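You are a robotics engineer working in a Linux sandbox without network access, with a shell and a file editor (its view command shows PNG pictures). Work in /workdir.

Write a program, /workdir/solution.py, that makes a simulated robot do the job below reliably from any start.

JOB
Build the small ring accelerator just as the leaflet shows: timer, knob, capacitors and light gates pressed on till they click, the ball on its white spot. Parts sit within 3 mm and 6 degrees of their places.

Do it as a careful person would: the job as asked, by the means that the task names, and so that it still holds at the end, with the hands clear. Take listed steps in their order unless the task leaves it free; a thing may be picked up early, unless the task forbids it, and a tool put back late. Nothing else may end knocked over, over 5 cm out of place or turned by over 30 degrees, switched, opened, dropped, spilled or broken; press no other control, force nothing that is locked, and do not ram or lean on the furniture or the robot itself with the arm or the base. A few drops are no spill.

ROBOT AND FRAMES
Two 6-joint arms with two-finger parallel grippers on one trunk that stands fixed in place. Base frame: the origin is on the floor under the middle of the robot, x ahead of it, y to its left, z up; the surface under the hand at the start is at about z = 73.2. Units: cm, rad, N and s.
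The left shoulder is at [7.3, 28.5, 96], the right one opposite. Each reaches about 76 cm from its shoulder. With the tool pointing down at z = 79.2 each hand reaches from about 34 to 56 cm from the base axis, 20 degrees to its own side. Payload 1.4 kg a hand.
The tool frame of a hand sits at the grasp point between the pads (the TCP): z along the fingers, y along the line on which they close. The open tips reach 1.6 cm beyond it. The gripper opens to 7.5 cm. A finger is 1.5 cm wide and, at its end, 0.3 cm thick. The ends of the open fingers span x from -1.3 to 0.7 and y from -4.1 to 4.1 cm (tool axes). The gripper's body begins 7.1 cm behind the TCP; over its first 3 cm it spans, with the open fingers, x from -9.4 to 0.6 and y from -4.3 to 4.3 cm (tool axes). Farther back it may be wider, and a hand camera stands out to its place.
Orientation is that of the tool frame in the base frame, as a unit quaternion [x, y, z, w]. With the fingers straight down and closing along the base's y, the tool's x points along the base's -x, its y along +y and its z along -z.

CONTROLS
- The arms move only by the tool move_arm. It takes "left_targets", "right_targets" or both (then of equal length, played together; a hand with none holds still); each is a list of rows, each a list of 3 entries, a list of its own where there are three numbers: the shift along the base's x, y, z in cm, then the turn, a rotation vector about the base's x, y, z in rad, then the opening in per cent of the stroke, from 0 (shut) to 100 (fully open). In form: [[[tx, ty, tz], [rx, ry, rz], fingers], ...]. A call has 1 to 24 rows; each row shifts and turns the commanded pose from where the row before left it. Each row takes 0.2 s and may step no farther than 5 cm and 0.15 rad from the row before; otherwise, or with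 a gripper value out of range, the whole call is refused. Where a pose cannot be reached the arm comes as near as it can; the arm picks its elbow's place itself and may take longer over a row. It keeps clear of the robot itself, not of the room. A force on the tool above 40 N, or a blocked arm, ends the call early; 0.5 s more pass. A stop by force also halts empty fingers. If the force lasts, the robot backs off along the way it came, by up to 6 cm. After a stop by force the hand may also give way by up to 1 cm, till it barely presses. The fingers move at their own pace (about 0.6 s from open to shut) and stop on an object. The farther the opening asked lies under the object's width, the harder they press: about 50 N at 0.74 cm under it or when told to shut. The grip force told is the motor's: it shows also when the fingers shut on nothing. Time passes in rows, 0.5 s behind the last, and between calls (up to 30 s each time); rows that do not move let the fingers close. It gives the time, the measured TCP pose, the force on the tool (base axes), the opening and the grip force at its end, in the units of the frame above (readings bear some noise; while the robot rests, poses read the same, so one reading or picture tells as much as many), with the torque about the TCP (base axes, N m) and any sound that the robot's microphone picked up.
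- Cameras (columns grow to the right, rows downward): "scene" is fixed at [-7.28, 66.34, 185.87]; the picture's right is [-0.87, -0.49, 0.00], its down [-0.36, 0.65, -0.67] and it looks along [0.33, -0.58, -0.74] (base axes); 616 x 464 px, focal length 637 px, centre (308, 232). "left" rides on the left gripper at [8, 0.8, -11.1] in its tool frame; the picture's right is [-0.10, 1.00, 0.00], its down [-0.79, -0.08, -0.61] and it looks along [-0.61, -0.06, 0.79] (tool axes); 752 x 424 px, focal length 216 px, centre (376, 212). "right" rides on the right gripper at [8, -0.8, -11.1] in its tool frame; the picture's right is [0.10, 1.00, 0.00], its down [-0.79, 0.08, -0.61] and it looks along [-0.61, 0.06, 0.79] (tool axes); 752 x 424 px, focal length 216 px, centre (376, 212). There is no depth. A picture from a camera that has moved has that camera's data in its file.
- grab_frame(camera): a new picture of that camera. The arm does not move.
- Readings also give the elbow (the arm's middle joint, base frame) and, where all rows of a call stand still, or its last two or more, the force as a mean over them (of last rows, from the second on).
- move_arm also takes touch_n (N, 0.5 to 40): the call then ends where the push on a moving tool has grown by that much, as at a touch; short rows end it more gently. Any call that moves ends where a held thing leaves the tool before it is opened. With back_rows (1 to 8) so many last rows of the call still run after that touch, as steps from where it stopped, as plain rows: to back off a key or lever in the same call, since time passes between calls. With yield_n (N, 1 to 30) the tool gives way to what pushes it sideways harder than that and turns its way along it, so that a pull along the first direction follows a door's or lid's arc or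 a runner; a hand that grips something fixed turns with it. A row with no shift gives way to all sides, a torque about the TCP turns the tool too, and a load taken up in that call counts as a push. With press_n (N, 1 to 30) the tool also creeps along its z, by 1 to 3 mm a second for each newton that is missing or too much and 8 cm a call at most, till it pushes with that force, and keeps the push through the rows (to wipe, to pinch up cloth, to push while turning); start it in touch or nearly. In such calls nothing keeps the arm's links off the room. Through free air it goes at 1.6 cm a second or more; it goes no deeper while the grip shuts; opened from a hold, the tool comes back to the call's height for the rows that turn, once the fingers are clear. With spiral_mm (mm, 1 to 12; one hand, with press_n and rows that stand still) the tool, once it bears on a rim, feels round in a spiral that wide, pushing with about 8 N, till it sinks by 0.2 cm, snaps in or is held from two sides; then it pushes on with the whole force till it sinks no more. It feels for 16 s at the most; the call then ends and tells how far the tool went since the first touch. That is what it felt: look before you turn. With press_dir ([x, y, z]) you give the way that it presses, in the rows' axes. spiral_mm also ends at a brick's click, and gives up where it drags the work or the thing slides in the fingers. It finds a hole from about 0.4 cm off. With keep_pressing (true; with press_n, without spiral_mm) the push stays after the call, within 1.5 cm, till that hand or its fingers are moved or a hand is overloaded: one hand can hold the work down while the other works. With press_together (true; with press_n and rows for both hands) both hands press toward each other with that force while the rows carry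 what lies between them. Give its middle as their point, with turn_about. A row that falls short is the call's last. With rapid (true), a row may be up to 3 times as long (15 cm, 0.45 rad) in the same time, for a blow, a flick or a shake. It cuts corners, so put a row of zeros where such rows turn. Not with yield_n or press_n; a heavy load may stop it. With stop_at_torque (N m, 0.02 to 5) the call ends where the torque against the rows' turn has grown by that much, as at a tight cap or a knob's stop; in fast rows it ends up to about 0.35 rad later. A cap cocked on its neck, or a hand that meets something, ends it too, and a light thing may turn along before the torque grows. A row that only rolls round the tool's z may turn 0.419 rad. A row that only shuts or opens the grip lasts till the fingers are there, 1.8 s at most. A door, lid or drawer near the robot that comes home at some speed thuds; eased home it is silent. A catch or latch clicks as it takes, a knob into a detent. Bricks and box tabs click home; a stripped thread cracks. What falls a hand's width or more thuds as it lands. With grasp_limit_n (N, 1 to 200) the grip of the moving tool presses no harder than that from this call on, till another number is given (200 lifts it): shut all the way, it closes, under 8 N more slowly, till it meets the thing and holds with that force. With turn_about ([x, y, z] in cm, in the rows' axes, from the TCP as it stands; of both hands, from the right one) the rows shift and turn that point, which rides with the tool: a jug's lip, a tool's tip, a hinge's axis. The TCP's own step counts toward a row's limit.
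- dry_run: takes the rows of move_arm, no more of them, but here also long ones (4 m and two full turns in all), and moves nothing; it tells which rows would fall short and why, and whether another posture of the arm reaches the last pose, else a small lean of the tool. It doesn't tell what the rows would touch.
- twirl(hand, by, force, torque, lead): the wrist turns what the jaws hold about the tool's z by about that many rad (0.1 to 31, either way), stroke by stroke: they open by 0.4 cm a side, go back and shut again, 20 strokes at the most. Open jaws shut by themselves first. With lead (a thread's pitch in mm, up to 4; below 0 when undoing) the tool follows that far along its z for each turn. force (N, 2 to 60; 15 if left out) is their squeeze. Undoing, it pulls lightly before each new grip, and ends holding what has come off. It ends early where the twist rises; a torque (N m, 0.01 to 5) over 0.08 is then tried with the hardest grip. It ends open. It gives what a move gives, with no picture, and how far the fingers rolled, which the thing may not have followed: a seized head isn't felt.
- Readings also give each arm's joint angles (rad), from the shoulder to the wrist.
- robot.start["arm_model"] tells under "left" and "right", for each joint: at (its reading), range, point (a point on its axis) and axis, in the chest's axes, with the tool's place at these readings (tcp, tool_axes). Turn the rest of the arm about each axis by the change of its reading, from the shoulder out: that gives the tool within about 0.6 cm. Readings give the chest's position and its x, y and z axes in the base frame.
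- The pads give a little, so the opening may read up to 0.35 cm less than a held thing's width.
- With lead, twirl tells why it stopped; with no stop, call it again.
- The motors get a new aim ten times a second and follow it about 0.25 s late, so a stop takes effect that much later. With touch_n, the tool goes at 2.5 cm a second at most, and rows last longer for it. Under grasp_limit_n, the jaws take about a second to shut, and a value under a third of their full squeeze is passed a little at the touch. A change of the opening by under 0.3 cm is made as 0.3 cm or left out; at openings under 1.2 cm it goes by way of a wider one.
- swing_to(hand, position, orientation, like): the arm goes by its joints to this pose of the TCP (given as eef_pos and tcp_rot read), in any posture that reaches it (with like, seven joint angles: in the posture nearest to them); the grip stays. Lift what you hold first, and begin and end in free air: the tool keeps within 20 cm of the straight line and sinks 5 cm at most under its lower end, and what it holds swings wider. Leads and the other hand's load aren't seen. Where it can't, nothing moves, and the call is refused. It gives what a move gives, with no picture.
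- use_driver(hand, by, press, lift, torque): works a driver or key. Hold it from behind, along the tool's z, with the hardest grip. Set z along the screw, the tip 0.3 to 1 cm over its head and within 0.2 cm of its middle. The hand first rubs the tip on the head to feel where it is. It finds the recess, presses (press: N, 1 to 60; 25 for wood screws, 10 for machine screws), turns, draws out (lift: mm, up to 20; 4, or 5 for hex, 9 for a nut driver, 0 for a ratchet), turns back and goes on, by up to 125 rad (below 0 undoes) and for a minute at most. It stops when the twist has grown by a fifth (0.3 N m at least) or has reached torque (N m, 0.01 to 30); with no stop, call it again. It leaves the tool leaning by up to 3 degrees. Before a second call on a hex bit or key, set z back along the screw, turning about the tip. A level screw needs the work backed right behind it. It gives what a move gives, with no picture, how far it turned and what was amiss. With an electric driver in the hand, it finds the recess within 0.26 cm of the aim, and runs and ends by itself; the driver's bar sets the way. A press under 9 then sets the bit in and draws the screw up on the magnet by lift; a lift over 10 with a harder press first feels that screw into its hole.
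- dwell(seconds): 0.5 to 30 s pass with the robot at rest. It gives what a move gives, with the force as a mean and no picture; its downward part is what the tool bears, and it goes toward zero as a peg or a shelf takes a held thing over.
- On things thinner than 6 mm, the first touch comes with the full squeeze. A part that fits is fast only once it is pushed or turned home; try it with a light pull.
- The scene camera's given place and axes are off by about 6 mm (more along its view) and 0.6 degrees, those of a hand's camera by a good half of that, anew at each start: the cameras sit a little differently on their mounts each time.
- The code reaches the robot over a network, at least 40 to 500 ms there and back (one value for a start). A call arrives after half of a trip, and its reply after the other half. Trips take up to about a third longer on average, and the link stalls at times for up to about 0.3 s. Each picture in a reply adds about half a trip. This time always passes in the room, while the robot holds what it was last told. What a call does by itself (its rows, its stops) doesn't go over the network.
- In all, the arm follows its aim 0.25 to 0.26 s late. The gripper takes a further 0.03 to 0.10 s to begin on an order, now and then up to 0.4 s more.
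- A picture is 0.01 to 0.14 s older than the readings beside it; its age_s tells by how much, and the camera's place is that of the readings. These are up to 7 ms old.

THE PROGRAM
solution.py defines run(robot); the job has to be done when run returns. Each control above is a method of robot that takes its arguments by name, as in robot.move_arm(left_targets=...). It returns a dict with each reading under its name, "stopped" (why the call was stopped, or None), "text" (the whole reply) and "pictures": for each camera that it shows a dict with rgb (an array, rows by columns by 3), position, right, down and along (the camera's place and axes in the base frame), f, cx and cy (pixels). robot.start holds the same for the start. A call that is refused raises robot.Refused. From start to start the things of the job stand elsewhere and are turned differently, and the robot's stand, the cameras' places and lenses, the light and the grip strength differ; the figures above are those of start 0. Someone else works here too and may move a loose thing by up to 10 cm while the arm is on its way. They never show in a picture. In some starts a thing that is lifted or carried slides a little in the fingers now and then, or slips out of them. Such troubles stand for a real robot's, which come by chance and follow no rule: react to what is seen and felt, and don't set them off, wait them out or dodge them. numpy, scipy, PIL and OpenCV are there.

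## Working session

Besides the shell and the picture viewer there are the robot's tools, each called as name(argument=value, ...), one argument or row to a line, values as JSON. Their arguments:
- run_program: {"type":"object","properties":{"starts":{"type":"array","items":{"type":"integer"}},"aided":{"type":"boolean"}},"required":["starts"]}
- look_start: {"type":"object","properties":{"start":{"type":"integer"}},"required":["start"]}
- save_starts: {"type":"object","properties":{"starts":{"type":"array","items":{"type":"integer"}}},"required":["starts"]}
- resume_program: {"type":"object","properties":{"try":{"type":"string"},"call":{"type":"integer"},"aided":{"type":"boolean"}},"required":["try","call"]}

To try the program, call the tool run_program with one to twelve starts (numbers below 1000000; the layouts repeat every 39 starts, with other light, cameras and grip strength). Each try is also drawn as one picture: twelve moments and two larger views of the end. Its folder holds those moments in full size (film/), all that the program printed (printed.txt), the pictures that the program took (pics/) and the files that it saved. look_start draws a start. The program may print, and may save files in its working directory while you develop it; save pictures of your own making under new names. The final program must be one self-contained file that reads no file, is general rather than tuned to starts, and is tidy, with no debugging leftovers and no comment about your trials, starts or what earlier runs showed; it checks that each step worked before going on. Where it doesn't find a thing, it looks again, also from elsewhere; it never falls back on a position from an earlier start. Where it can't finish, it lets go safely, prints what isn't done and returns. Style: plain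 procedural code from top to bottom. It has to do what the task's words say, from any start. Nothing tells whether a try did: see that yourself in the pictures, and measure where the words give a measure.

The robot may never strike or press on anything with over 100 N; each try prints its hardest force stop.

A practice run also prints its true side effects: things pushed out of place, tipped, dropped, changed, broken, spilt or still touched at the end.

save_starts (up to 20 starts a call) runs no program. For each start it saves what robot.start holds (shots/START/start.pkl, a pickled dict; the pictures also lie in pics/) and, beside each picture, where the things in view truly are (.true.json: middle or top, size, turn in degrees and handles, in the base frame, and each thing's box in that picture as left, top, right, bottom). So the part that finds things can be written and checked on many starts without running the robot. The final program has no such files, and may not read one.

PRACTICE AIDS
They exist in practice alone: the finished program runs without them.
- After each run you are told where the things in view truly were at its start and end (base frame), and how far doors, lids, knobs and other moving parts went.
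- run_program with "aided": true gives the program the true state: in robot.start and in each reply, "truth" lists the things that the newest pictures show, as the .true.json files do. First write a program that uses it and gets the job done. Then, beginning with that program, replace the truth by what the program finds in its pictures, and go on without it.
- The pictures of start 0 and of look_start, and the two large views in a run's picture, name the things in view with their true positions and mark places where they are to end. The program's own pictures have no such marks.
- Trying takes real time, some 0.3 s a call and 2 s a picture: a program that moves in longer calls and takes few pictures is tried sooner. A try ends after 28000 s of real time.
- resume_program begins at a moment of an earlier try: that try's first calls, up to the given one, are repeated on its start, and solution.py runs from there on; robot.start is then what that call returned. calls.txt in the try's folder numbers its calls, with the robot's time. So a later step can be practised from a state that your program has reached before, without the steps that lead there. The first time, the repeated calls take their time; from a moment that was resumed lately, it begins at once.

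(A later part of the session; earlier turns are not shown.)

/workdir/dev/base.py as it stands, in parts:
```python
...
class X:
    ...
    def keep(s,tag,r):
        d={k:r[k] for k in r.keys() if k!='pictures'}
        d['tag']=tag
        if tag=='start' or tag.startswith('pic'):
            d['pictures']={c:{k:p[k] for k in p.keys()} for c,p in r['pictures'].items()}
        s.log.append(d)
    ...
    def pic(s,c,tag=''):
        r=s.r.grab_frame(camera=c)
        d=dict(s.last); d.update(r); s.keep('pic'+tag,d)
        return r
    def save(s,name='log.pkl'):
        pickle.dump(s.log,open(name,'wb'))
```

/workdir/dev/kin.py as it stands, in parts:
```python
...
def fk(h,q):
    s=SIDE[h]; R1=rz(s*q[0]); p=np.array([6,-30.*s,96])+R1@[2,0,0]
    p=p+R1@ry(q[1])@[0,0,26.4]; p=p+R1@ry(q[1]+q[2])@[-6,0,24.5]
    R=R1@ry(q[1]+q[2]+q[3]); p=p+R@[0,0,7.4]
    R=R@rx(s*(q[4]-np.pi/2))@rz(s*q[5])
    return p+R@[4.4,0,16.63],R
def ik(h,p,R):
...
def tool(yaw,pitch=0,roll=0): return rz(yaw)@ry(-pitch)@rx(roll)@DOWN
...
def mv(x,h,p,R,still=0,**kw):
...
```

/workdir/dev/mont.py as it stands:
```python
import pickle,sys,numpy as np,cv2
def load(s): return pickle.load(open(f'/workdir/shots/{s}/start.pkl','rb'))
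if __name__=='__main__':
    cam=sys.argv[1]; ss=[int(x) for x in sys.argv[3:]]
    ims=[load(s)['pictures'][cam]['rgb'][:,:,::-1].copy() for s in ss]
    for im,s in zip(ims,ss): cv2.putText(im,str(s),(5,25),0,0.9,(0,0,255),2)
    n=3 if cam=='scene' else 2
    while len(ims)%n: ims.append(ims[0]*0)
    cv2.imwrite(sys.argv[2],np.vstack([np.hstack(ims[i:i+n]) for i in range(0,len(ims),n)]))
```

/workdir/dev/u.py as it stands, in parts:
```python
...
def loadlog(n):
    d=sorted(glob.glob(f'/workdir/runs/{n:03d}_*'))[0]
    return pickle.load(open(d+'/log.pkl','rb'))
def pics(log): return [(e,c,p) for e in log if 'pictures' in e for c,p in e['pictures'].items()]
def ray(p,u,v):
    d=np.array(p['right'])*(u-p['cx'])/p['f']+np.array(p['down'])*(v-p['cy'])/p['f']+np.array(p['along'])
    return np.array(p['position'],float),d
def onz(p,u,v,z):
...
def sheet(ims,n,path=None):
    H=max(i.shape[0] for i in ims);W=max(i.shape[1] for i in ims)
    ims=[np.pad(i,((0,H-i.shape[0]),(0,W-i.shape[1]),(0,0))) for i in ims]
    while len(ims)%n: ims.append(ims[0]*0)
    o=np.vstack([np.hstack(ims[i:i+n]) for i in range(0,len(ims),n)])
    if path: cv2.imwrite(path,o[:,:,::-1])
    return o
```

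View /workdir/v/a.png

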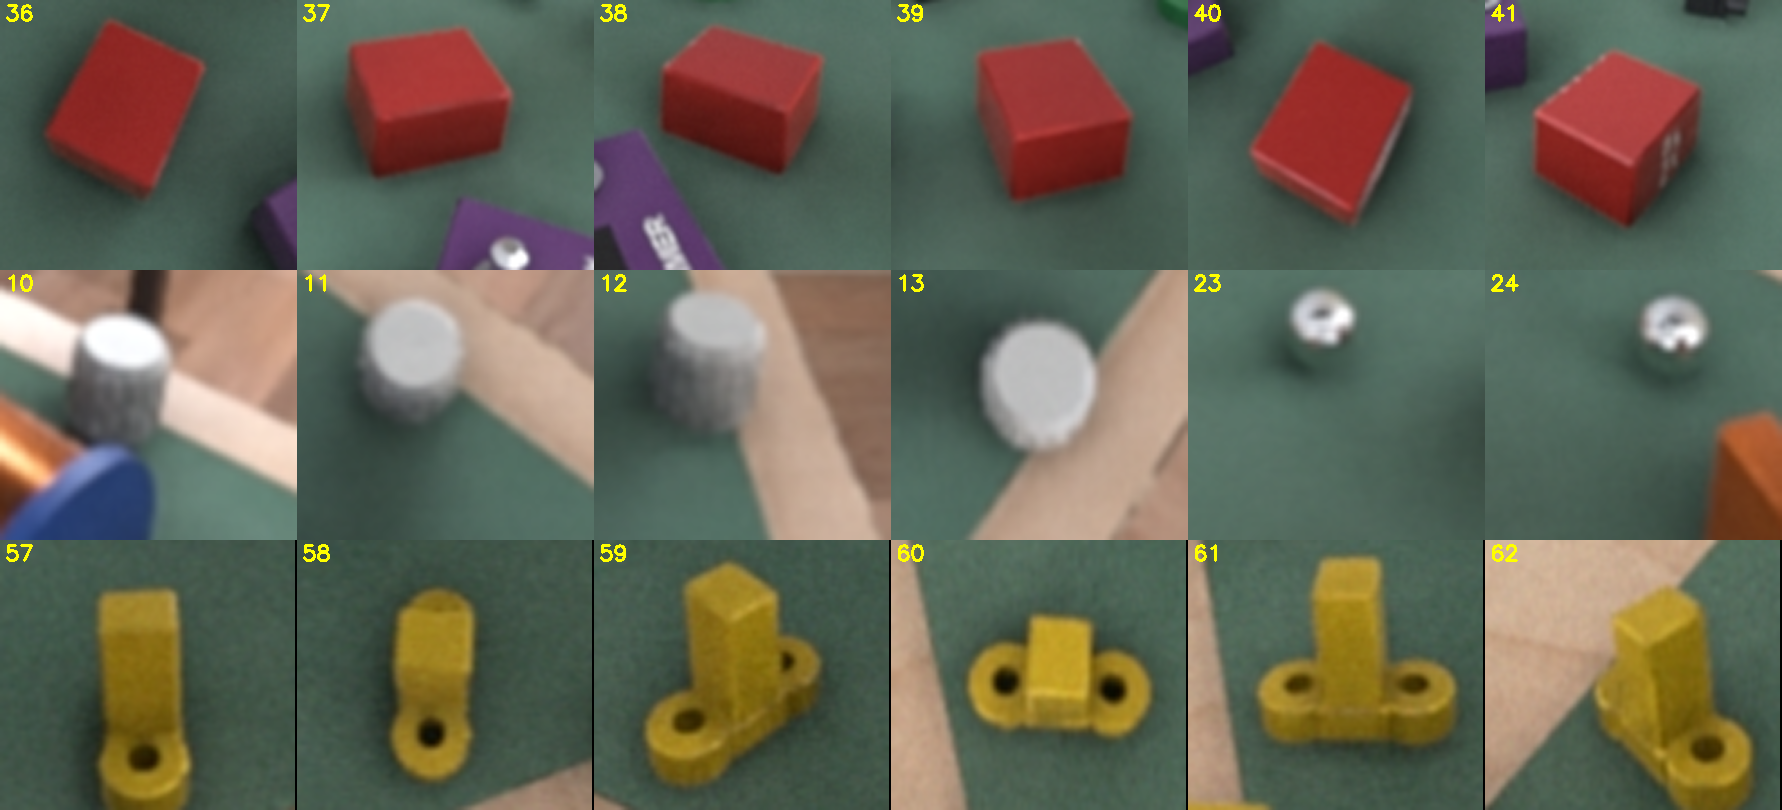

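View /workdir/v/b.png

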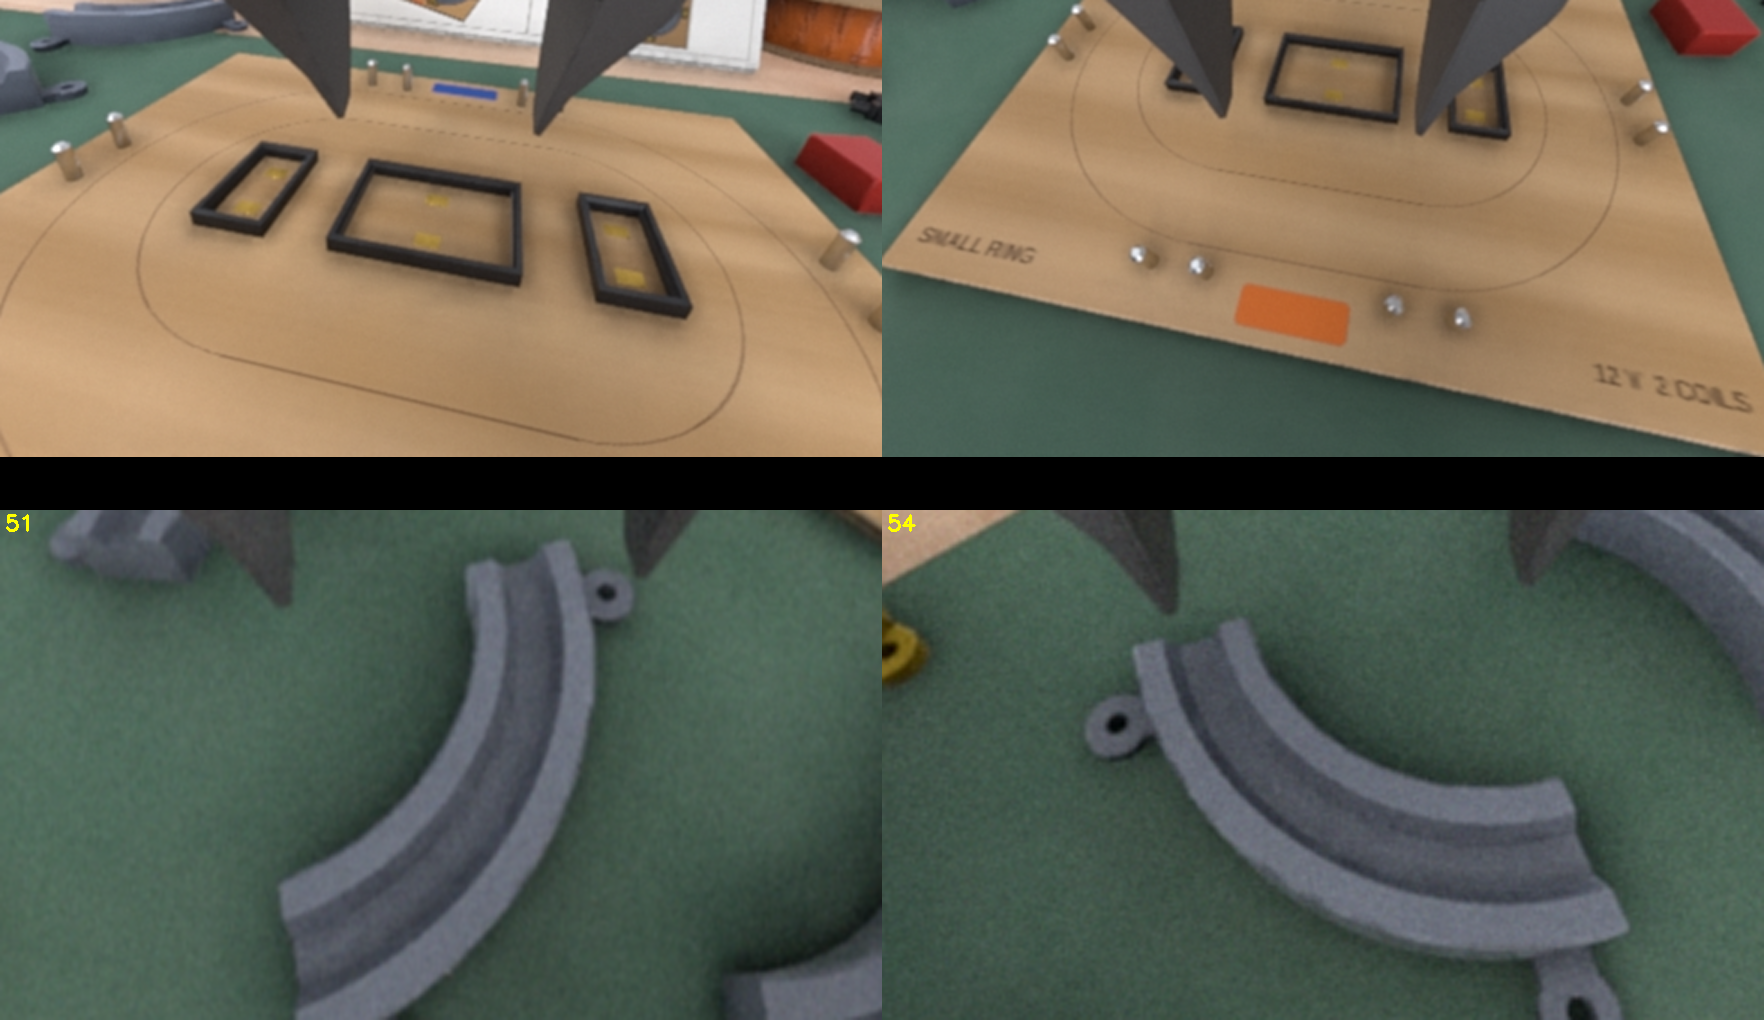

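```bash
cd /workdir/dev; cat > geo.py <<'E'
import numpy as np, cv2
from scipy.spatial import ConvexHull
from scipy.spatial.transform import Rotation as Rot

def rotv(v): return cv2.Rodrigues(np.asarray(v,float))[0]
def vrot(R): return Rot.from_matrix(R).as_rotvec()
def rx(a): return rotv([a,0,0])
def ry(a): return rotv([0,a,0])
def rz(a): return rotv([0,0,a])
def pose(p=(0,0,0),R=None):
    T=np.eye(4); T[:3,3]=p
    if R is not None: T[:3,:3]=R
    return T
def inv(T): return pose(-T[:3,:3].T@T[:3,3],T[:3,:3].T)
def carry(T,P): return np.asarray(P,float)@T[:3,:3].T+T[:3,3]
def nudge(x): return pose(x[:3],rotv(x[3:6]))
def gap(T): return np.r_[T[:3,3],vrot(T[:3,:3])]
def unit(v): return v/np.maximum(np.linalg.norm(v,axis=-1,keepdims=True),1e-9)

COUNTS=None
def count(n):
    # lets shape fits keep the number of samples fixed
    if COUNTS is None: return n
    if COUNTS['i']==len(COUNTS['n']): COUNTS['n'].append(n)
    COUNTS['i']+=1
    return COUNTS['n'][COUNTS['i']-1]
def new_model(step=0.2): return dict(rows=[],solids=[],step=step)
def edge(M,a,b,radius=0.,line=0,weight=1.,r2=None):
    a,b=np.array(a,float),np.array(b,float); n=count(max(1,int(round(np.linalg.norm(b-a)/M['step']))))
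    for t in (np.arange(n)+.5)/n:
        r=radius if r2 is None else radius+(r2-radius)*t
        M['rows'].append(np.r_[a+(b-a)*t,unit(b-a),r,line,weight])
def path(M,pts,closed=False,**kw):
    pts=list(pts)
    for a,b in zip(pts,pts[1:]+pts[:1] if closed else pts[1:]): edge(M,a,b,**kw)
def arc(M,c,r,a0=0,a1=2*np.pi,axes=np.eye(3),line=0,weight=1.):
    n=count(max(8,int(abs(a1-a0)*r/M['step'])))
    for a in a0+(a1-a0)*(np.arange(n)+.5)/n:
        M['rows'].append(np.r_[c+r*axes@[np.cos(a),np.sin(a),0],axes@[-np.sin(a),np.cos(a),0],0,line,weight])
def solid(M,pts): M['solids'].append(np.array(pts,float))
def prism(M,low,high,foot=1.):
    solid(M,list(low)+list(high)); path(M,high,True)
    if foot: path(M,low,True,weight=foot)
    for a,b in zip(low,high): edge(M,a,b)
def rect(x0,x1,y0,y1,z): return [(x0,y0,z),(x1,y0,z),(x1,y1,z),(x0,y1,z)]
def box(M,x0,x1,y0,y1,z0,z1,foot=1.): prism(M,rect(x0,x1,y0,y1,z0),rect(x0,x1,y0,y1,z1),foot)
def drum(M,c,r,h,axes=np.eye(3),top=1.,foot=1.,r2=None,side=1.):
    c=np.array(c,float); e=c+axes[:,2]*h; r2=r if r2 is None else r2
    a=np.arange(12)*np.pi/6; ring=np.c_[np.cos(a),np.sin(a),0*a]@axes.T
    solid(M,np.r_[c+ring*r,e+ring*r2])
    if foot: arc(M,c,r,axes=axes,weight=foot)
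    if top: arc(M,e,r2,axes=axes,weight=top)
    if side:
        for s in (-1,1): edge(M,c,e,radius=s*r,r2=s*r2,weight=side)
def finish(M):
    r=np.array(M['rows']); out=dict(P=r[:,:3],T=r[:,3:6],r=r[:,6],line=r[:,7],w=r[:,8],solids=M['solids'])
    if COUNTS is None or not COUNTS.get('light'):
        out['planes']=[np.unique(ConvexHull(s).equations.round(5),axis=0) for s in M['solids']]
    return out
def hidden(M,eye,P,grow):
    hid=np.zeros(len(P),bool); D=P-eye; L=np.linalg.norm(D,axis=1); U=D/L[:,None]
    for S,pl in zip(M['solids'],M['planes']):
        c=S.mean(0); rad=np.linalg.norm(S-c,axis=1).max()+2*max(grow,0); t=U@(c-eye)
        k=np.flatnonzero(~hid&((c-eye)@(c-eye)-t*t<rad*rad)&(t-rad<L))
        if not len(k): continue
        den=D[k]@pl[:,:3].T; num=grow-pl[:,3]-pl[:,:3]@eye; t=num/np.where(abs(den)<1e-9,1e-9,den)
        hid[k]=np.maximum(np.where(den<=-1e-9,t,0).max(1),0)<np.minimum(np.where(den>-1e-9,t,1).min(1),1)
    return hid
def outline_points(M,eye):
    v=eye-M['P']; v-=M['T']*(v*M['T']).sum(1,keepdims=True); d=np.linalg.norm(v,axis=1,keepdims=True); u=v/np.maximum(d,1e-6)
    r=M['r'][:,None]; c=np.clip(abs(r)/np.maximum(d,1e-6),0,1)
    return M['P']+abs(r)*c*u+r*np.sqrt(1-c*c)*np.cross(M['T'],u)
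def pixels(K,Q): return Q[...,:2]/np.maximum(Q[...,2:],1e-3)*K[0]+K[1:3]
def cam_of(p):
    R=np.array([p['right'],p['down'],p['along']],float).T; u,_,v=np.linalg.svd(R)
    return pose(p['position'],u@v),np.array([p['f'],p['cx']-.5,p['cy']-.5])
def visible(M,T,K,shape,others=(),mask=None):
    """T: model to camera."""
    eye=inv(T)[:3,3]; P=outline_points(M,eye); Q=carry(T,P); uv=pixels(K,Q)
    k=np.flatnonzero((Q[:,2]>2)&(uv>4).all(1)&(uv<np.array(shape[1::-1])-5).all(1))
    if mask is not None: k=k[~mask[uv[k,1].round().astype(int),uv[k,0].round().astype(int)]]
    k=k[~hidden(M,eye,P[k],-0.025)]
    for O,TO,grow in others:
        I=inv(TO); k=k[~hidden(O,I[:3,3],carry(I,Q[k]),grow)]
    t=pixels(K,Q[k]+0.01*M['T'][k]@T[:3,:3].T)-uv[k]; ln=np.linalg.norm(t,axis=1)*100; t=unit(t)
    return k,P[k],uv[k],np.c_[-t[:,1],t[:,0]],ln
def profiles(img,uv,n,reach):
    s=np.arange(-reach-2,reach+2.01,.5); t=np.c_[n[:,1],-n[:,0]]; out=0
    for a in (-1,0,1):
        q=(uv[:,None]+s[None,:,None]*n[:,None]+a*t[:,None]).astype(np.float32)
        out=out+cv2.remap(img,q[...,0],q[...,1],cv2.INTER_CUBIC,borderMode=cv2.BORDER_REPLICATE)
    return out/3
def find_edges(img,uv,n,line,reach):
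    pr=profiles(img,uv,n,reach)
    g=np.linalg.norm(pr[:,5:-3]+pr[:,6:-2]-pr[:,3:-5]-pr[:,2:-6],axis=2)/3
    l=pr.sum(2); d=np.maximum(np.minimum(l[:,:-8],l[:,8:])-l[:,4:-4],0)*0.3+np.maximum(l[:,:-8]+l[:,8:]-2*l[:,4:-4],0)*0.3
    g=np.where(line[:,None]>0,d,g)
    a,b,c=g[:,:-2],g[:,1:-1],g[:,2:]
    at=np.arange(-reach+.5,reach-.49,.5)+.25*(a-c)/np.minimum(a-2*b+c,-1e-6)
    st=np.where((b>a)&(b>=c),b,0); i=np.argsort(-st,axis=1)[:,:4]
    return np.take_along_axis(at,i,1),np.take_along_axis(st,i,1)
def prep(rgb): return cv2.GaussianBlur(np.log(rgb.astype(np.float32)+25),(0,0),0.6)
def match(at,st,r,sig):
    """pick a candidate for each sample given the present offset r"""
    q=np.sqrt(np.minimum(st,0.15)/0.15)*(st>0.012)*np.exp(-.5*np.minimum(((at-r[:,None])/sig)**2,50))
    i=q.argmax(1); j=np.arange(len(i)); return at[j,i],q[j,i]
def jac(K,T,P,n):
    Q=carry(T,P); z=Q[:,2:]
    g=np.c_[n*K[0]/z,-(n*Q[:,:2]).sum(1,keepdims=True)*K[0]/z**2]@T[:3,:3]
    return np.c_[g,np.cross(P,g)]
def fit(M,T,img,K,prior=None,others=(),mask=None,plan=((8,4),(5,2),(3,1),(3,.7))):
    T0=T
    for reach,sig in plan:
        k,P,uv,n,ln=visible(M,T,K,img.shape,others,mask)
        if len(k)<6: return T,0,np.zeros((6,6))
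        at,st=find_edges(img,uv,n,M['line'][k],reach); w0=M['w'][k]*np.minimum(ln*.2/3,1)
        for it in range(5):
            r=((pixels(K,carry(T,P))-uv)*n).sum(1); a,q=match(at,st,r,sig); w=w0*q/max(sig,1)**2; J=jac(K,T,P,n)
            H=J.T@(J*w[:,None]); b=J.T@(w*(a-r)); L=np.eye(6)*1e-3 if prior is None else prior
            T=T@nudge(np.linalg.solve(H+L,b-L@gap(inv(T0)@T)))
    return T,(w0*q).sum()/w0.sum(),H
def draw(rgb,items,K,z=3,crop=None,flip=True):
    uvs=[visible(M,T,K,rgb.shape)[2] for M,T in items]
    if crop is None:
        a=np.concatenate(uvs); crop=np.r_[np.maximum(a.min(0)-8,0),np.minimum(a.max(0)+8,rgb.shape[1::-1])].astype(int)
    im=cv2.resize(rgb[crop[1]:crop[3],crop[0]:crop[2]],None,fx=z,fy=z,interpolation=cv2.INTER_CUBIC)
    for uv in uvs:
        for u,v in (uv-crop[:2]+.5)*z-.5: cv2.circle(im,(int(round(u*16)),int(round(v*16))),14,(0,255,255),-1,cv2.LINE_AA,4)
    return im[::-1,::-1].copy() if flip else im
E
cat > shapes.py <<'E'
import geo
from geo import *
BP=dict(hx=17.6,hy=12.8,th=1.2,s=5.0,ri=6.5,ro=9.5,px=3.8,py=10.7,qx=6.2,qy=10.7,ex=15.7,ey=1.2,pr=0.25,ph=1.4,tx=3.45,ty=2.45,cx=7.7,cwx=1.5,cwy=2.4,sw=0.3,sh=0.6,mx=2.1,my0=10.7,my1=12.2)
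def board(d):
    M=new_model(0.3); g=type('g',(),d)
    box(M,-g.hx,g.hx,-g.hy,g.hy,-g.th,0,foot=0)
    for r in (g.ri,g.ro):
        for s in (-1,1):
            edge(M,(-g.s,s*r,0),(g.s,s*r,0),line=1); arc(M,np.array([s*g.s,0,0]),r,-s*np.pi/2,s*np.pi/2 if s>0 else 1.5*np.pi,line=1)
    for s in (-1,1):
        for a,b in (((-g.mx+.2,g.my0),(g.mx-.2,g.my0)),((-g.mx+.2,g.my1),(g.mx-.2,g.my1)),((g.mx,g.my0+.2),(g.mx,g.my1-.2)),((-g.mx,g.my0+.2),(-g.mx,g.my1-.2))):
            edge(M,(a[0],s*a[1],0),(b[0],s*b[1],0))
        for t in (-1,1):
            for x,y in ((g.px,g.py),(g.qx,g.qy),(g.ex,g.ey)): drum(M,(s*x,t*y,0),g.pr,g.ph,top=0,foot=0)
    for c,a,b in ((0,g.tx,g.ty),(-g.cx,g.cwx,g.cwy),(g.cx,g.cwx,g.cwy)):
        w=g.sw
        for r in ((c-a,c-a+w,-b,b),(c+a-w,c+a,-b,b),(c-a,c+a,-b,-b+w),(c-a,c+a,b-w,b)): solid(M,rect(*r,0)+rect(*r,g.sh))
        for r in ((c-a,c+a,-b,b),(c-a+w,c+a-w,-b+w,b-w)):
            path(M,rect(*r,0),True); path(M,rect(*r,g.sh),True)
            for p,q in zip(rect(*r,0),rect(*r,g.sh)): edge(M,p,q)
    return finish(M)
E
cat > t.py <<'E'
from u import *
from shapes import *
P=[(e,p) for e,c,p in pics(loadlog(5)) if e['tag']=='picboard']
M=board(BP); B=pose([41.2,-23.7,74.4],rz(np.radians(-92)))
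ims=[]
for e,p in P[1:30:7][:4]:
    C,K=cam_of(p); ims.append(draw(p['rgb'],[(M,inv(C)@B)],K,1.25,(0,0,752,300)))
sheet(ims,2,'../v/a.png')
E
python3 t.py
```

```text
(no output)
```

View /workdir/v/a.png

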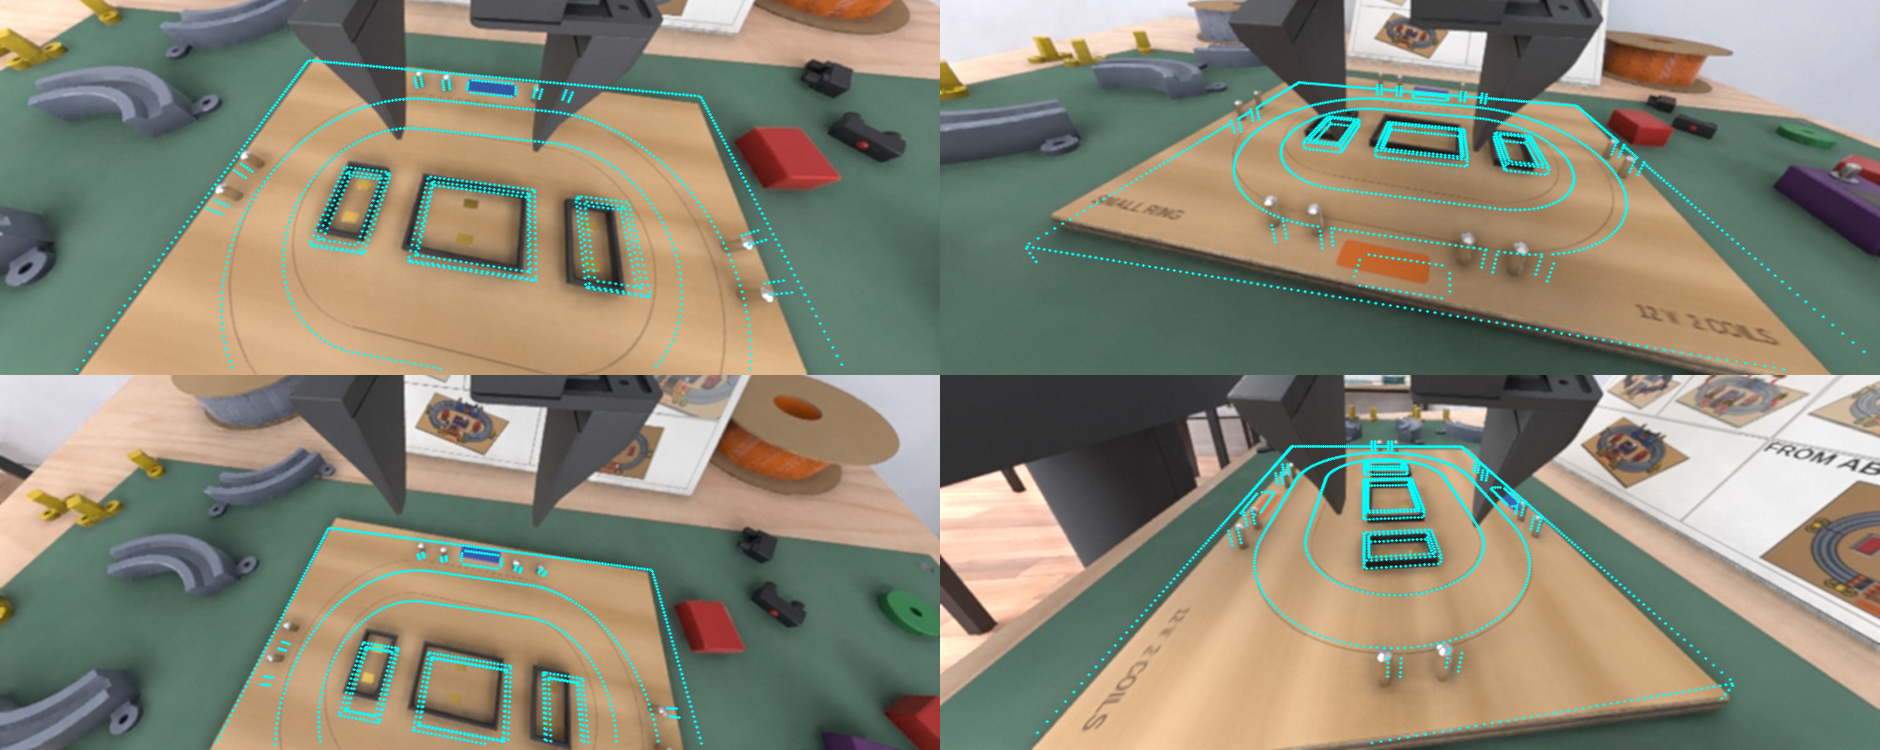

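```bash
cd /workdir/dev; cat > ba.py <<'E'
import geo
from u import *
from shapes import *
def finger_mask(ps):
    a=np.stack([p['rgb'] for p in ps]).astype(np.float32)
    sat=(a.max(3)-a.min(3))/(a.max(3)+10)
    m=((np.percentile(sat,85,axis=0)<0.2)&(np.percentile(a.mean(3),70,axis=0)<120)).astype(np.uint8)
    m=cv2.morphologyEx(m,cv2.MORPH_OPEN,np.ones((3,3)))
    return cv2.dilate(m,np.ones((9,9)))>0
WIDE=((30,14),(20,8),(12,5),(8,3),(5,2),(3,1),(3,.7))
def multi(M,T,img,K,mask,n=12,sp=.6,sr=.03,prior=None,plan=WIDE[1:],seed=0,others=()):
    rng=np.random.default_rng(seed); best=None
    for i in range(n):
        T0=T if i==0 else T@nudge(np.r_[rng.normal(0,sp,3),rng.normal(0,sr,3)])
        r=fit(M,T0,img,K,prior,others,mask,plan if i%2==0 else plan[1:])
        if best is None or r[1]>best[1]: best=r
    return best
def shape_fit(build,d,free,views,rounds=6,sig=(2,1.5,1,1,.7,.7),prior=None,verbose=True):
    """views: list of dict(img,K,T,mask,others)"""
    d=dict(d)
    for rd in range(rounds):
        geo.COUNTS=dict(i=0,n=[]); M=build(d); geo.COUNTS['light']=True; Ms=[]
        for f in free:
            geo.COUNTS['i']=0; Ms.append(build({**d,f:d[f]+0.01}))
        geo.COUNTS=None
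        s=sig[min(rd,len(sig)-1)]; obs=[]
        for v in views:
            T,K=v['T'],v['K']; k,P,uv,n,ln=visible(M,T,K,v['img'].shape,v.get('others',()),v.get('mask'))
            at,st=find_edges(v['img'],uv,n,M['line'][k],int(2*s+2)); eye=inv(T)[:3,3]
            Js=np.stack([((pixels(K,carry(T,outline_points(m,eye)[k]))-uv)*n).sum(1)/.01 for m in Ms],1)
            obs.append((at,st,M['w'][k]*np.minimum(ln*.2/3,1),jac(K,T,P,n),Js))
        nf=len(free); x=np.zeros(nf+6*len(views))
        for it in range(6):
            H=np.eye(len(x))*1e-3; H[:nf,:nf]+=np.eye(nf)*20; b=-H@x; tot=[]
            for i,(at,st,w0,J,Js) in enumerate(obs):
                idx=np.r_[:nf,nf+6*i:nf+6*i+6]; A=np.c_[Js,J]; r=A@x[idx]; a,q=match(at,st,r,s); w=w0*q
                H[np.ix_(idx,idx)]+=A.T@(A*w[:,None]); b[idx]+=A.T@(w*(a-r)); tot.append((w.sum()/w0.sum(),np.sqrt((w*(a-r)**2).sum()/w.sum())))
                if prior is not None: H[np.ix_(idx[nf:],idx[nf:])]+=prior; b[idx[nf:]]-=prior@x[idx[nf:]]
            x+=np.linalg.solve(H,b)
        for f,dx in zip(free,x): d[f]+=dx
        for i,v in enumerate(views): v['T']=v['T']@nudge(x[nf+6*i:nf+6*i+6]); v['score']=tot[i][0]
    if verbose:
        sd=np.sqrt(np.diag(np.linalg.inv(H)))*.4
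        print(' '.join(f'{f}={d[f]:.3f}({s*1000:.0f})' for f,s in zip(free,sd))); print('score',np.array(tot)[:,0].round(2),'rms',np.mean(np.array(tot)[:,1]).round(3))
    return d
E
cat > t.py <<'E'
from ba import *
import time
A=pics(loadlog(5))
P=[(e,p) for e,c,p in A if e['tag']=='picboard']
mask=finger_mask([p for e,c,p in A if c=='right'])
M=board(BP); B=pose([41.2,-23.7,74.4],rz(np.radians(-92)))
views=[]
t=time.time()
for e,p in P:
    C,K=cam_of(p); img=prep(p['rgb']); T,s,H=multi(M,inv(C)@B,img,K,mask,n=6,plan=WIDE)
    views.append(dict(img=img,K=K,T=T,mask=mask,p=p,e=e,C=C))
print(time.time()-t)
d=shape_fit(board,BP,[k for k in BP if k not in ('hx','th')],views,rounds=8,sig=(3,2,2,1.5,1,1,.7))
M=board(d)
for v in views: v['T']=multi(M,v['T'],v['img'],K,mask,n=3)[0]
d=shape_fit(board,d,[k for k in BP if k not in ('hx','th')],views)
M=board(d)
sheet([draw(v['p']['rgb'],[(M,v['T'])],K,1.25,(0,0,752,300)) for v in views[1:30:7][:4]],2,'../v/a.png')
for v in views:
    Ct=B@inv(v['T']); print(np.delete(v['e']['right_joint angles'],2),(Ct[:3,3]-v['C'][:3,3]).round(2),np.degrees(vrot(v['C'][:3,:3].T@Ct[:3,:3])).round(2),round(v['score'],2))
pickle.dump([(v['e']['right_joint angles'],v['C'],v['T'],v['score']) for v in views],open('../v/board5.pkl','wb'))
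E
python3 t.py
```

```text
14.349525451660156
hy=12.795(2) s=4.979(1) ri=6.325(1) ro=9.732(1) px=3.805(2) py=10.728(3) qx=6.210(2) qy=10.731(3) ex=15.719(4) ey=1.203(2) pr=0.286(1) ph=1.400(89) tx=3.575(1) ty=2.373(1) cx=7.617(1) cwx=1.470(1) cwy=2.367(1) sw=0.319(1) sh=0.600(1) mx=2.183(3) my0=10.839(2) my1=12.204(3)
score [0.73 0.83 0.76 0.81 0.76 0.82 0.71 0.76 0.64 0.73 0.73 0.82 0.73 0.85 0.76 0.83 0.76 0.8  0.8  0.8  0.73 0.78 0.74 0.8  0.7  0.8  0.74 0.78 0.81 0.88] rms 0.325
hy=12.795(2) s=4.979(1) ri=6.324(1) ro=9.732(1) px=3.805(2) py=10.727(3) qx=6.210(2) qy=10.731(3) ex=15.719(4) ey=1.203(2) pr=0.287(1) ph=1.400(89) tx=3.575(1) ty=2.373(1) cx=7.617(1) cwx=1.470(1) cwy=2.367(1) sw=0.319(1) sh=0.600(1) mx=2.183(3) my0=10.838(2) my1=12.204(3)
score [0.73 0.83 0.76 0.81 0.76 0.82 0.71 0.76 0.64 0.73 0.73 0.82 0.74 0.85 0.76 0.83 0.76 0.8  0.8  0.8  0.73 0.78 0.73 0.8  0.7  0.8  0.74 0.78 0.81 0.88] rms 0.325
[0.262 0.534 1.899 0.712 2.075 1.567] [-0.7   0.03  0.59] [ 0.71  0.89 -3.46] 0.73
[0.159 0.77  1.466 0.897 1.569 0.161] [ 0.24 -0.77  1.07] [ 2.09  1.77 -1.96] 0.83
[0.209 0.346 2.227 0.079 1.669 0.185] [-0.38 -0.99  0.72] [ 2.36  1.85 -2.09] 0.76
[0.176 0.543 1.443 1.147 1.574 0.175] [ 0.28 -0.7   1.07] [ 2.17  1.7  -1.98] 0.81
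[ 0.091  0.424  2.082  0.45   1.11  -1.162] [ 0.72 -0.66  0.57] [ 0.89  2.6  -0.33] 0.76
[ 0.375  0.571  1.819  0.747  1.567 -1.124] [ 1.12 -0.43  0.81] [ 0.93  3.07 -0.8 ] 0.82
[0.328 0.326 2.22  0.639 2.065 1.63 ] [-0.75  0.14  0.52] [ 0.44  1.18 -3.45] 0.71
[0.19  0.511 1.932 0.693 1.574 0.197] [ 0.25 -0.8   1.09] [ 2.06  1.69 -2.02] 0.76
[ 0.281  0.101  2.56  -0.007  1.7    0.246] [-0.36 -0.98  0.7 ] [ 2.37  1.63 -2.23] 0.64
[0.22  0.248 1.857 1.028 1.576 0.22 ] [ 0.31 -0.8   1.07] [ 2.14  1.71 -2.06] 0.73
[ 0.117  0.185  2.424  0.342  1.115 -1.134] [ 0.71 -0.67  0.5 ] [ 0.82  2.52 -0.46] 0.73
[ 0.473  0.347  2.183  0.609  1.566 -1.03 ] [ 1.12 -0.48  0.77] [ 1.12  2.81 -0.88] 0.82
[0.216 0.799 1.417 0.899 2.07  1.508] [-0.77  0.27  0.61] [ 0.87  1.09 -3.66] 0.74
[0.131 1.121 0.801 1.208 1.573 0.138] [ 0.2  -0.75  1.04] [ 2.08  1.85 -1.94] 0.85
[0.166 0.599 1.848 0.209 1.642 0.148] [-0.4  -1.    0.68] [ 2.3   1.84 -1.97] 0.76
[0.143 0.908 0.812 1.414 1.576 0.138] [ 0.32 -0.71  1.06] [ 2.28  1.84 -1.96] 0.83
[ 0.08   0.682  1.658  0.627  1.105 -1.173] [ 0.76 -0.65  0.53] [ 0.82  2.7  -0.23] 0.76
[ 0.309  0.822  1.37   0.939  1.571 -1.194] [ 1.2  -0.4   0.69] [ 0.68  3.22 -0.57] 0.8
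[-0.049  0.475  1.993  0.517  2.042  1.204] [-0.82  0.47  0.72] [ 1.54  1.31 -3.38] 0.8
[-0.098  0.752  1.497  0.883  1.573 -0.093] [ 0.25 -0.65  1.03] [ 1.93  2.44 -1.5 ] 0.8
[-0.133  0.323  2.265  0.049  1.501 -0.119] [-0.38 -0.62  0.66] [ 2.16  2.42 -1.29] 0.73
[-0.108  0.511  1.485  1.141  1.571 -0.108] [ 0.21 -0.75  1.03] [ 1.89  2.26 -1.21] 0.78
[-0.229  0.492  1.972  0.656  1.073 -1.524] [ 0.78 -0.37  0.5 ] [ 0.01  2.53 -0.21] 0.73
[ 0.073  0.489  1.957  0.689  1.567 -1.426] [ 1.   -0.21  0.67] [ 0.14  2.94 -0.72] 0.8
[0.545 0.733 1.548 1.012 2.046 1.883] [-0.45 -0.15  0.42] [ 0.06  0.8  -3.35] 0.7
[0.414 0.895 1.246 0.991 1.566 0.421] [ 0.22 -0.92  0.93] [ 2.    1.13 -2.45] 0.8
[0.534 0.483 1.997 0.222 1.813 0.473] [-0.26 -1.3   0.58] [ 2.31  1.46 -2.9 ] 0.74
[0.449 0.674 1.223 1.234 1.573 0.443] [ 0.28 -0.8   0.93] [ 2.09  1.08 -2.53] 0.78
[ 0.428  0.501  1.986  0.325  1.204 -0.803] [ 0.79 -0.99  0.6 ] [ 1.75  2.61 -0.6 ] 0.81
[ 0.632  0.766  1.478  0.892  1.56  -0.867] [ 1.25 -0.59  0.79] [ 1.61  2.84 -0.81] 0.88
```

View /workdir/v/a.png

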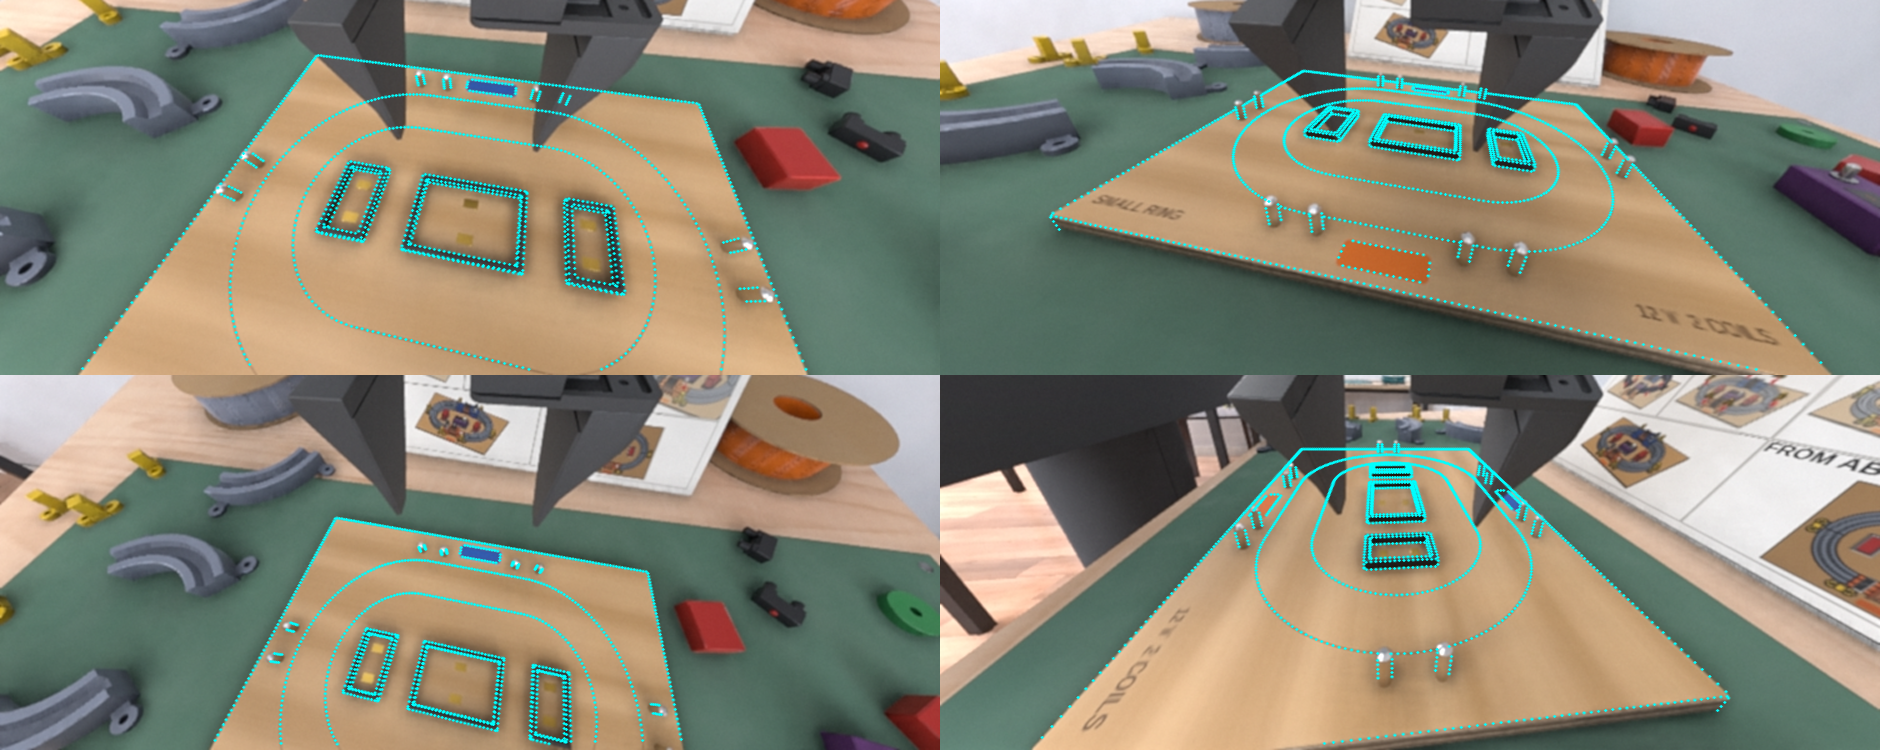

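```bash
cd /workdir/dev; cat > t2.py <<'E'
exec(open('/workdir/dev/base.py').read()); exec(open('/workdir/dev/kin.py').read())
from u import *
from geo import *
from scipy.optimize import least_squares
A=pics(loadlog(5))
for h in ('right','left'):
    X=[inv(pose(e[h+'_eef_pos'],Rot.from_quat(e[h+'_tcp_rot']).as_matrix()))@cam_of(p)[0] for e,c,p in A if c==h]
    m=np.mean(X,0); print(h,m.round(4),np.std(X,0)[:3,3], vrot(m[:3,:3]))
    if h=='right': MT=pose(m[:3,3],Rot.from_matrix(m[:3,:3]).as_matrix())
D=pickle.load(open('../v/board5.pkl','rb'))
B=pose([41.2,-23.7,74.4],rz(np.radians(-92)))
Q=np.array([ik('right',(C@inv(MT))[:3,3],(C@inv(MT))[:3,:3]) for q,C,T,s in D])
print(np.std(Q-np.array([np.delete(d[0],2) for d in D]),0),np.mean(Q-np.array([np.delete(d[0],2) for d in D]),0))
def axes(q,s=1):
    R1=rz(s*q[0]); p0=np.array([6,-30.*s,96]); p1=p0+R1@[2,0,0]; p2=p1+R1@ry(q[1])@[0,0,26.4]; p3=p2+R1@ry(q[1]+q[2])@[-6,0,24.5]
    R=R1@ry(q[1]+q[2]+q[3]); p4=p3+R@[0,0,7.4]; R2=R@rx(s*(q[4]-np.pi/2)); 
    return [p0,p1,p2,p3,p4,p4],[np.array([0,0,s]),R1[:,1],R1[:,1],R1[:,1],s*R[:,0],s*R2[:,2]],R2@rz(s*q[5])
def grav(q):
    P,Ax,R=axes(q); ms=[(1,(P[1]+P[2])/2,1.4),(2,(P[2]+P[3])/2,1.0),(3,(P[3]+P[4])/2,.5),(4,P[4]+R[:,2]*2,.4),(5,P[4]+R@[0.8,0,7],.7)]
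    return np.array([sum(np.cross(c-P[j],[0,0,-9.8*m])@Ax[j]/100 for l,c,m in ms if l>=j) for j in range(6)])
G=np.array([grav(q) for q in Q]); print(G[:6])
def run(use):
    def res(x):
        out=[]
        for q,g,(q_,C,T,s) in zip(Q,G,D):
            qq=q+x[12:18]*use[0]+x[18:24]*g*use[1]+x[24:30]*np.tanh(g/.03)*use[2]+x[30:36]*(q-Q.mean(0))*use[3]
            p,R=fk('right',qq); Cm=pose(p,R)@MT@nudge(x[6:12]); e=gap(inv(B@nudge(x[:6])@inv(T))@Cm)
            out.append(np.r_[e[:3]/.03,e[3:]/.001])
        return np.r_[np.concatenate(out),x[:3]/[.05,.05,.2],x[3:6]/[.001,.001,.01],x[6:9]/.4,x[9:12]/.02,x[12:]/.05]
    r=least_squares(res,np.zeros(36)); e=r.fun[:6*len(D)].reshape(-1,6)
    print(use,'rms mm',(e[:,:3].std(0)*.3).round(2),'deg',(e[:,3:].std(0)*.057).round(3)); x=r.x
    print(' board',x[:3],np.degrees(x[3:6]),'mount',x[6:9],np.degrees(x[9:12])); print(np.degrees(x[12:]).reshape(-1,6))
    return e
run((1,0,0,0)); run((1,1,0,0)); e=run((1,1,1,0)); run((1,1,1,1))
print((e*[.3,.3,.3,.057,.057,.057]).round(2)[:14])
E
python3 t2.py
```

```text
right [[  0.098  -0.787  -0.609   7.99 ]
 [  0.995   0.077   0.06   -0.756]
 [  0.     -0.612   0.791 -11.181]
 [  0.      0.      0.      1.   ]] [0.07  0.057 0.032] [-0.533 -0.484  1.415]
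left [[ -0.097  -0.787  -0.609   8.033]
 [  0.995  -0.077  -0.06    0.77 ]
 [  0.     -0.612   0.791 -11.01 ]
 [  0.      0.      0.      1.   ]] [0.062 0.096 0.034] [-0.496 -0.547  1.601]
[0.001 0.001 0.002 0.001 0.001 0.001] [ 0.001  0.002 -0.002  0.001  0.     0.002]
[[ 0.     8.574  4.217 -0.007 -0.223  0.   ]
 [ 0.    10.63   4.692 -0.039  0.01  -0.   ]
 [ 0.     7.343  4.437  0.676 -0.039 -0.   ]
 [ 0.     9.482  5.07  -0.042  0.008  0.   ]
 [ 0.     7.78   4.238  0.253  0.2   -0.   ]
 [ 0.     8.973  4.34  -0.016 -0.047  0.   ]]
(1, 0, 0, 0) rms mm [0.6  0.55 0.61] deg [0.137 0.139 0.133]
 board [ 0.193 -0.918 -0.331] [-0.369  0.127 -0.317] mount [-0.199  0.283 -0.737] [0.402 0.2   0.109]
[[-0.323  0.361  0.585  1.2   -0.286 -2.531]
 [ 0.     0.     0.     0.     0.     0.   ]
 [ 0.     0.     0.     0.     0.     0.   ]
 [ 0.     0.     0.     0.     0.     0.   ]]
(1, 1, 0, 0) rms mm [0.54 0.56 0.59] deg [0.091 0.129 0.119]
 board [ 0.199 -0.943 -0.317] [-0.403  0.118 -0.304] mount [-0.198  0.234 -0.68 ] [0.31  0.205 0.108]
[[-0.317  0.177  0.341  1.389 -0.262 -2.538]
 [ 0.     0.012  0.036  0.45   0.626  0.428]
 [ 0.     0.     0.     0.     0.     0.   ]
 [ 0.     0.     0.     0.     0.     0.   ]]
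(1, 1, 1, 0) rms mm [0.53 0.55 0.57] deg [0.085 0.13  0.12 ]
 board [ 0.198 -0.94  -0.327] [-0.398  0.129 -0.317] mount [-0.2    0.227 -0.682] [0.339 0.192 0.103]
[[-0.322  0.099  0.158  1.4   -0.285 -2.538]
 [-0.     0.009  0.043  0.21   0.544  0.05 ]
 [ 0.     0.099  0.158  0.088 -0.009  1.657]
 [ 0.     0.     0.     0.     0.     0.   ]]
(1, 1, 1, 1) rms mm [0.52 0.51 0.54] deg [0.086 0.097 0.137]
 board [ 0.168 -0.798 -0.336] [-0.422  0.122 -0.301] mount [-0.202  0.253 -0.721] [0.436 0.208 0.117]
[[-0.321 -0.237  0.233  1.451 -0.242 -2.557]
 [-0.     0.121 -0.093  0.444  3.453  0.068]
 [-0.    -0.237  0.233  0.141 -0.029  2.261]
 [-0.426 -0.709  0.213  0.473  1.408 -0.036]]
[[ 0.26 -0.47 -0.83 -0.03  0.13 -0.08]
 [-0.46 -0.75  0.    0.01 -0.03  0.06]
 [ 0.66  0.07  0.06  0.02  0.04 -0.07]
 [-0.77 -0.83  0.11 -0.06  0.01  0.07]
 [-0.16 -0.36 -0.27 -0.06 -0.04  0.09]
 [ 0.01  0.17  0.68 -0.03  0.02 -0.03]
 [ 0.43  1.16  0.45  0.13 -0.18  0.03]
 [-0.18 -0.85 -0.18  0.   -0.01  0.08]
 [ 0.02  0.14 -0.17 -0.04  0.2  -0.08]
 [ 0.13 -1.26 -0.18 -0.05 -0.07  0.1 ]
 [-0.27  0.38 -0.71  0.05  0.04  0.16]
 [-0.14  0.68 -0.01 -0.04  0.21 -0.02]
 [ 0.06  0.15  1.29 -0.04 -0.11  0.02]
 [-0.51  0.1   0.45  0.06 -0.07  0.07]]
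```

```bash
cd /workdir; python3 -c "
import sys; sys.path.insert(0,'dev')
from u import *
from geo import *
from mont import load
for h in ('right','left'):
  X=[]
  for s in range(20):
    e=load(s); X.append(inv(pose(e[h+'_eef_pos'],Rot.from_quat(e[h+'_tcp_rot']).as_matrix()))@cam_of(e['pictures'][h])[0])
  print(np.mean(X,0).round(4)[:3],np.std(X,0)[:3,3])
"
cat > dev/e1.py <<'E'
def show(r,h,t=''):
    print(t,r['time_s'],r[h+'_eef_pos'],r[h+'_tcp_rot'],'F',r[h+'_ft_force'],r[h+'_opening'],r[h+'_finger_force'],r['stopped'],[l for l in r['text'].split('\n') if not l.startswith(('left','right_','chest','time','right joints'))])
def run(robot):
    x=X(robot); h='right'
    def step(d,w=(0,0,0),n=1,still=0,t='',**kw):
        r=robot.move_arm(right_targets=[[list(d),list(w),x.g[h]]]*n+[[[0,0,0],[0,0,0],x.g[h]]]*still,**kw); x.last=r; x.keep('move',r); show(r,h,t); return r
    mv(x,h,[30,-45,95],tool(0))
    mv(x,h,[36,-22,80],tool(0.2,0.0))
    for i in range(3): show(robot.dwell(seconds=0.5),h,'dwell')
    for g in (100,75,50,25,0):
        x.g[h]=g; step((0,0,0),still=2); x.pic(h,'open')
    for d in ((.1,0,0),(-.1,0,0),(0,.1,0),(0,-.1,0),(0,0,.1),(0,0,-.1)):
        for i in range(7): step(d,t=str(d))
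    for w in ((0,0,.005),(0,0,-.005),(0,.005,0),(0,-.005,0)):
        for i in range(5): step((0,0,0),w,t=str(w))
    mv(x,h,[35.5,-23.5,79],tool(0.2,0.0))
    for tn in (2,4,8):
        r=step((0,0,-.5),n=12,touch_n=tn,t='touch%d'%tn); print(r['text']); x.pic(h,'touch')
        show(robot.dwell(seconds=0.5),h,'dwell')
        step((0,0,1.5),n=2,t='up')
    r=step((0,0,-.5),n=12,touch_n=4,t='touch')
    r=step((0,0,0),n=5,press_n=10,t='press'); print(r['text'])
    show(robot.dwell(seconds=0.5),h,'dwell')
    r=step((0,0,0),n=5,press_n=25,t='press')
    show(robot.dwell(seconds=0.5),h,'dwell')
    step((0,0,1.5),n=3,t='up')
    x.g[h]=60
    mv(x,'left',[36,18,92],tool(-1.3,0.6))
    for yaw in (0.6,-0.6,1.57,2.3):
        mv(x,h,[40,-3,84],tool(yaw,0.0),still=2); x.pic('left','grip')
    mv(x,h,[40,-3,88],tool(0.6,0.8),still=2); x.pic('left','grip')
    x.save()
E
cat dev/base.py dev/kin.py dev/e1.py > solution.py
```

```text
[[  0.098  -0.787  -0.609   8.051]
 [  0.995   0.077   0.06   -0.805]
 [  0.     -0.612   0.791 -11.176]] [0.103 0.084 0.077]
[[ -0.097  -0.787  -0.609   8.057]
 [  0.995  -0.077  -0.059   0.816]
 [ -0.     -0.612   0.791 -11.016]] [0.101 0.076 0.018]
```

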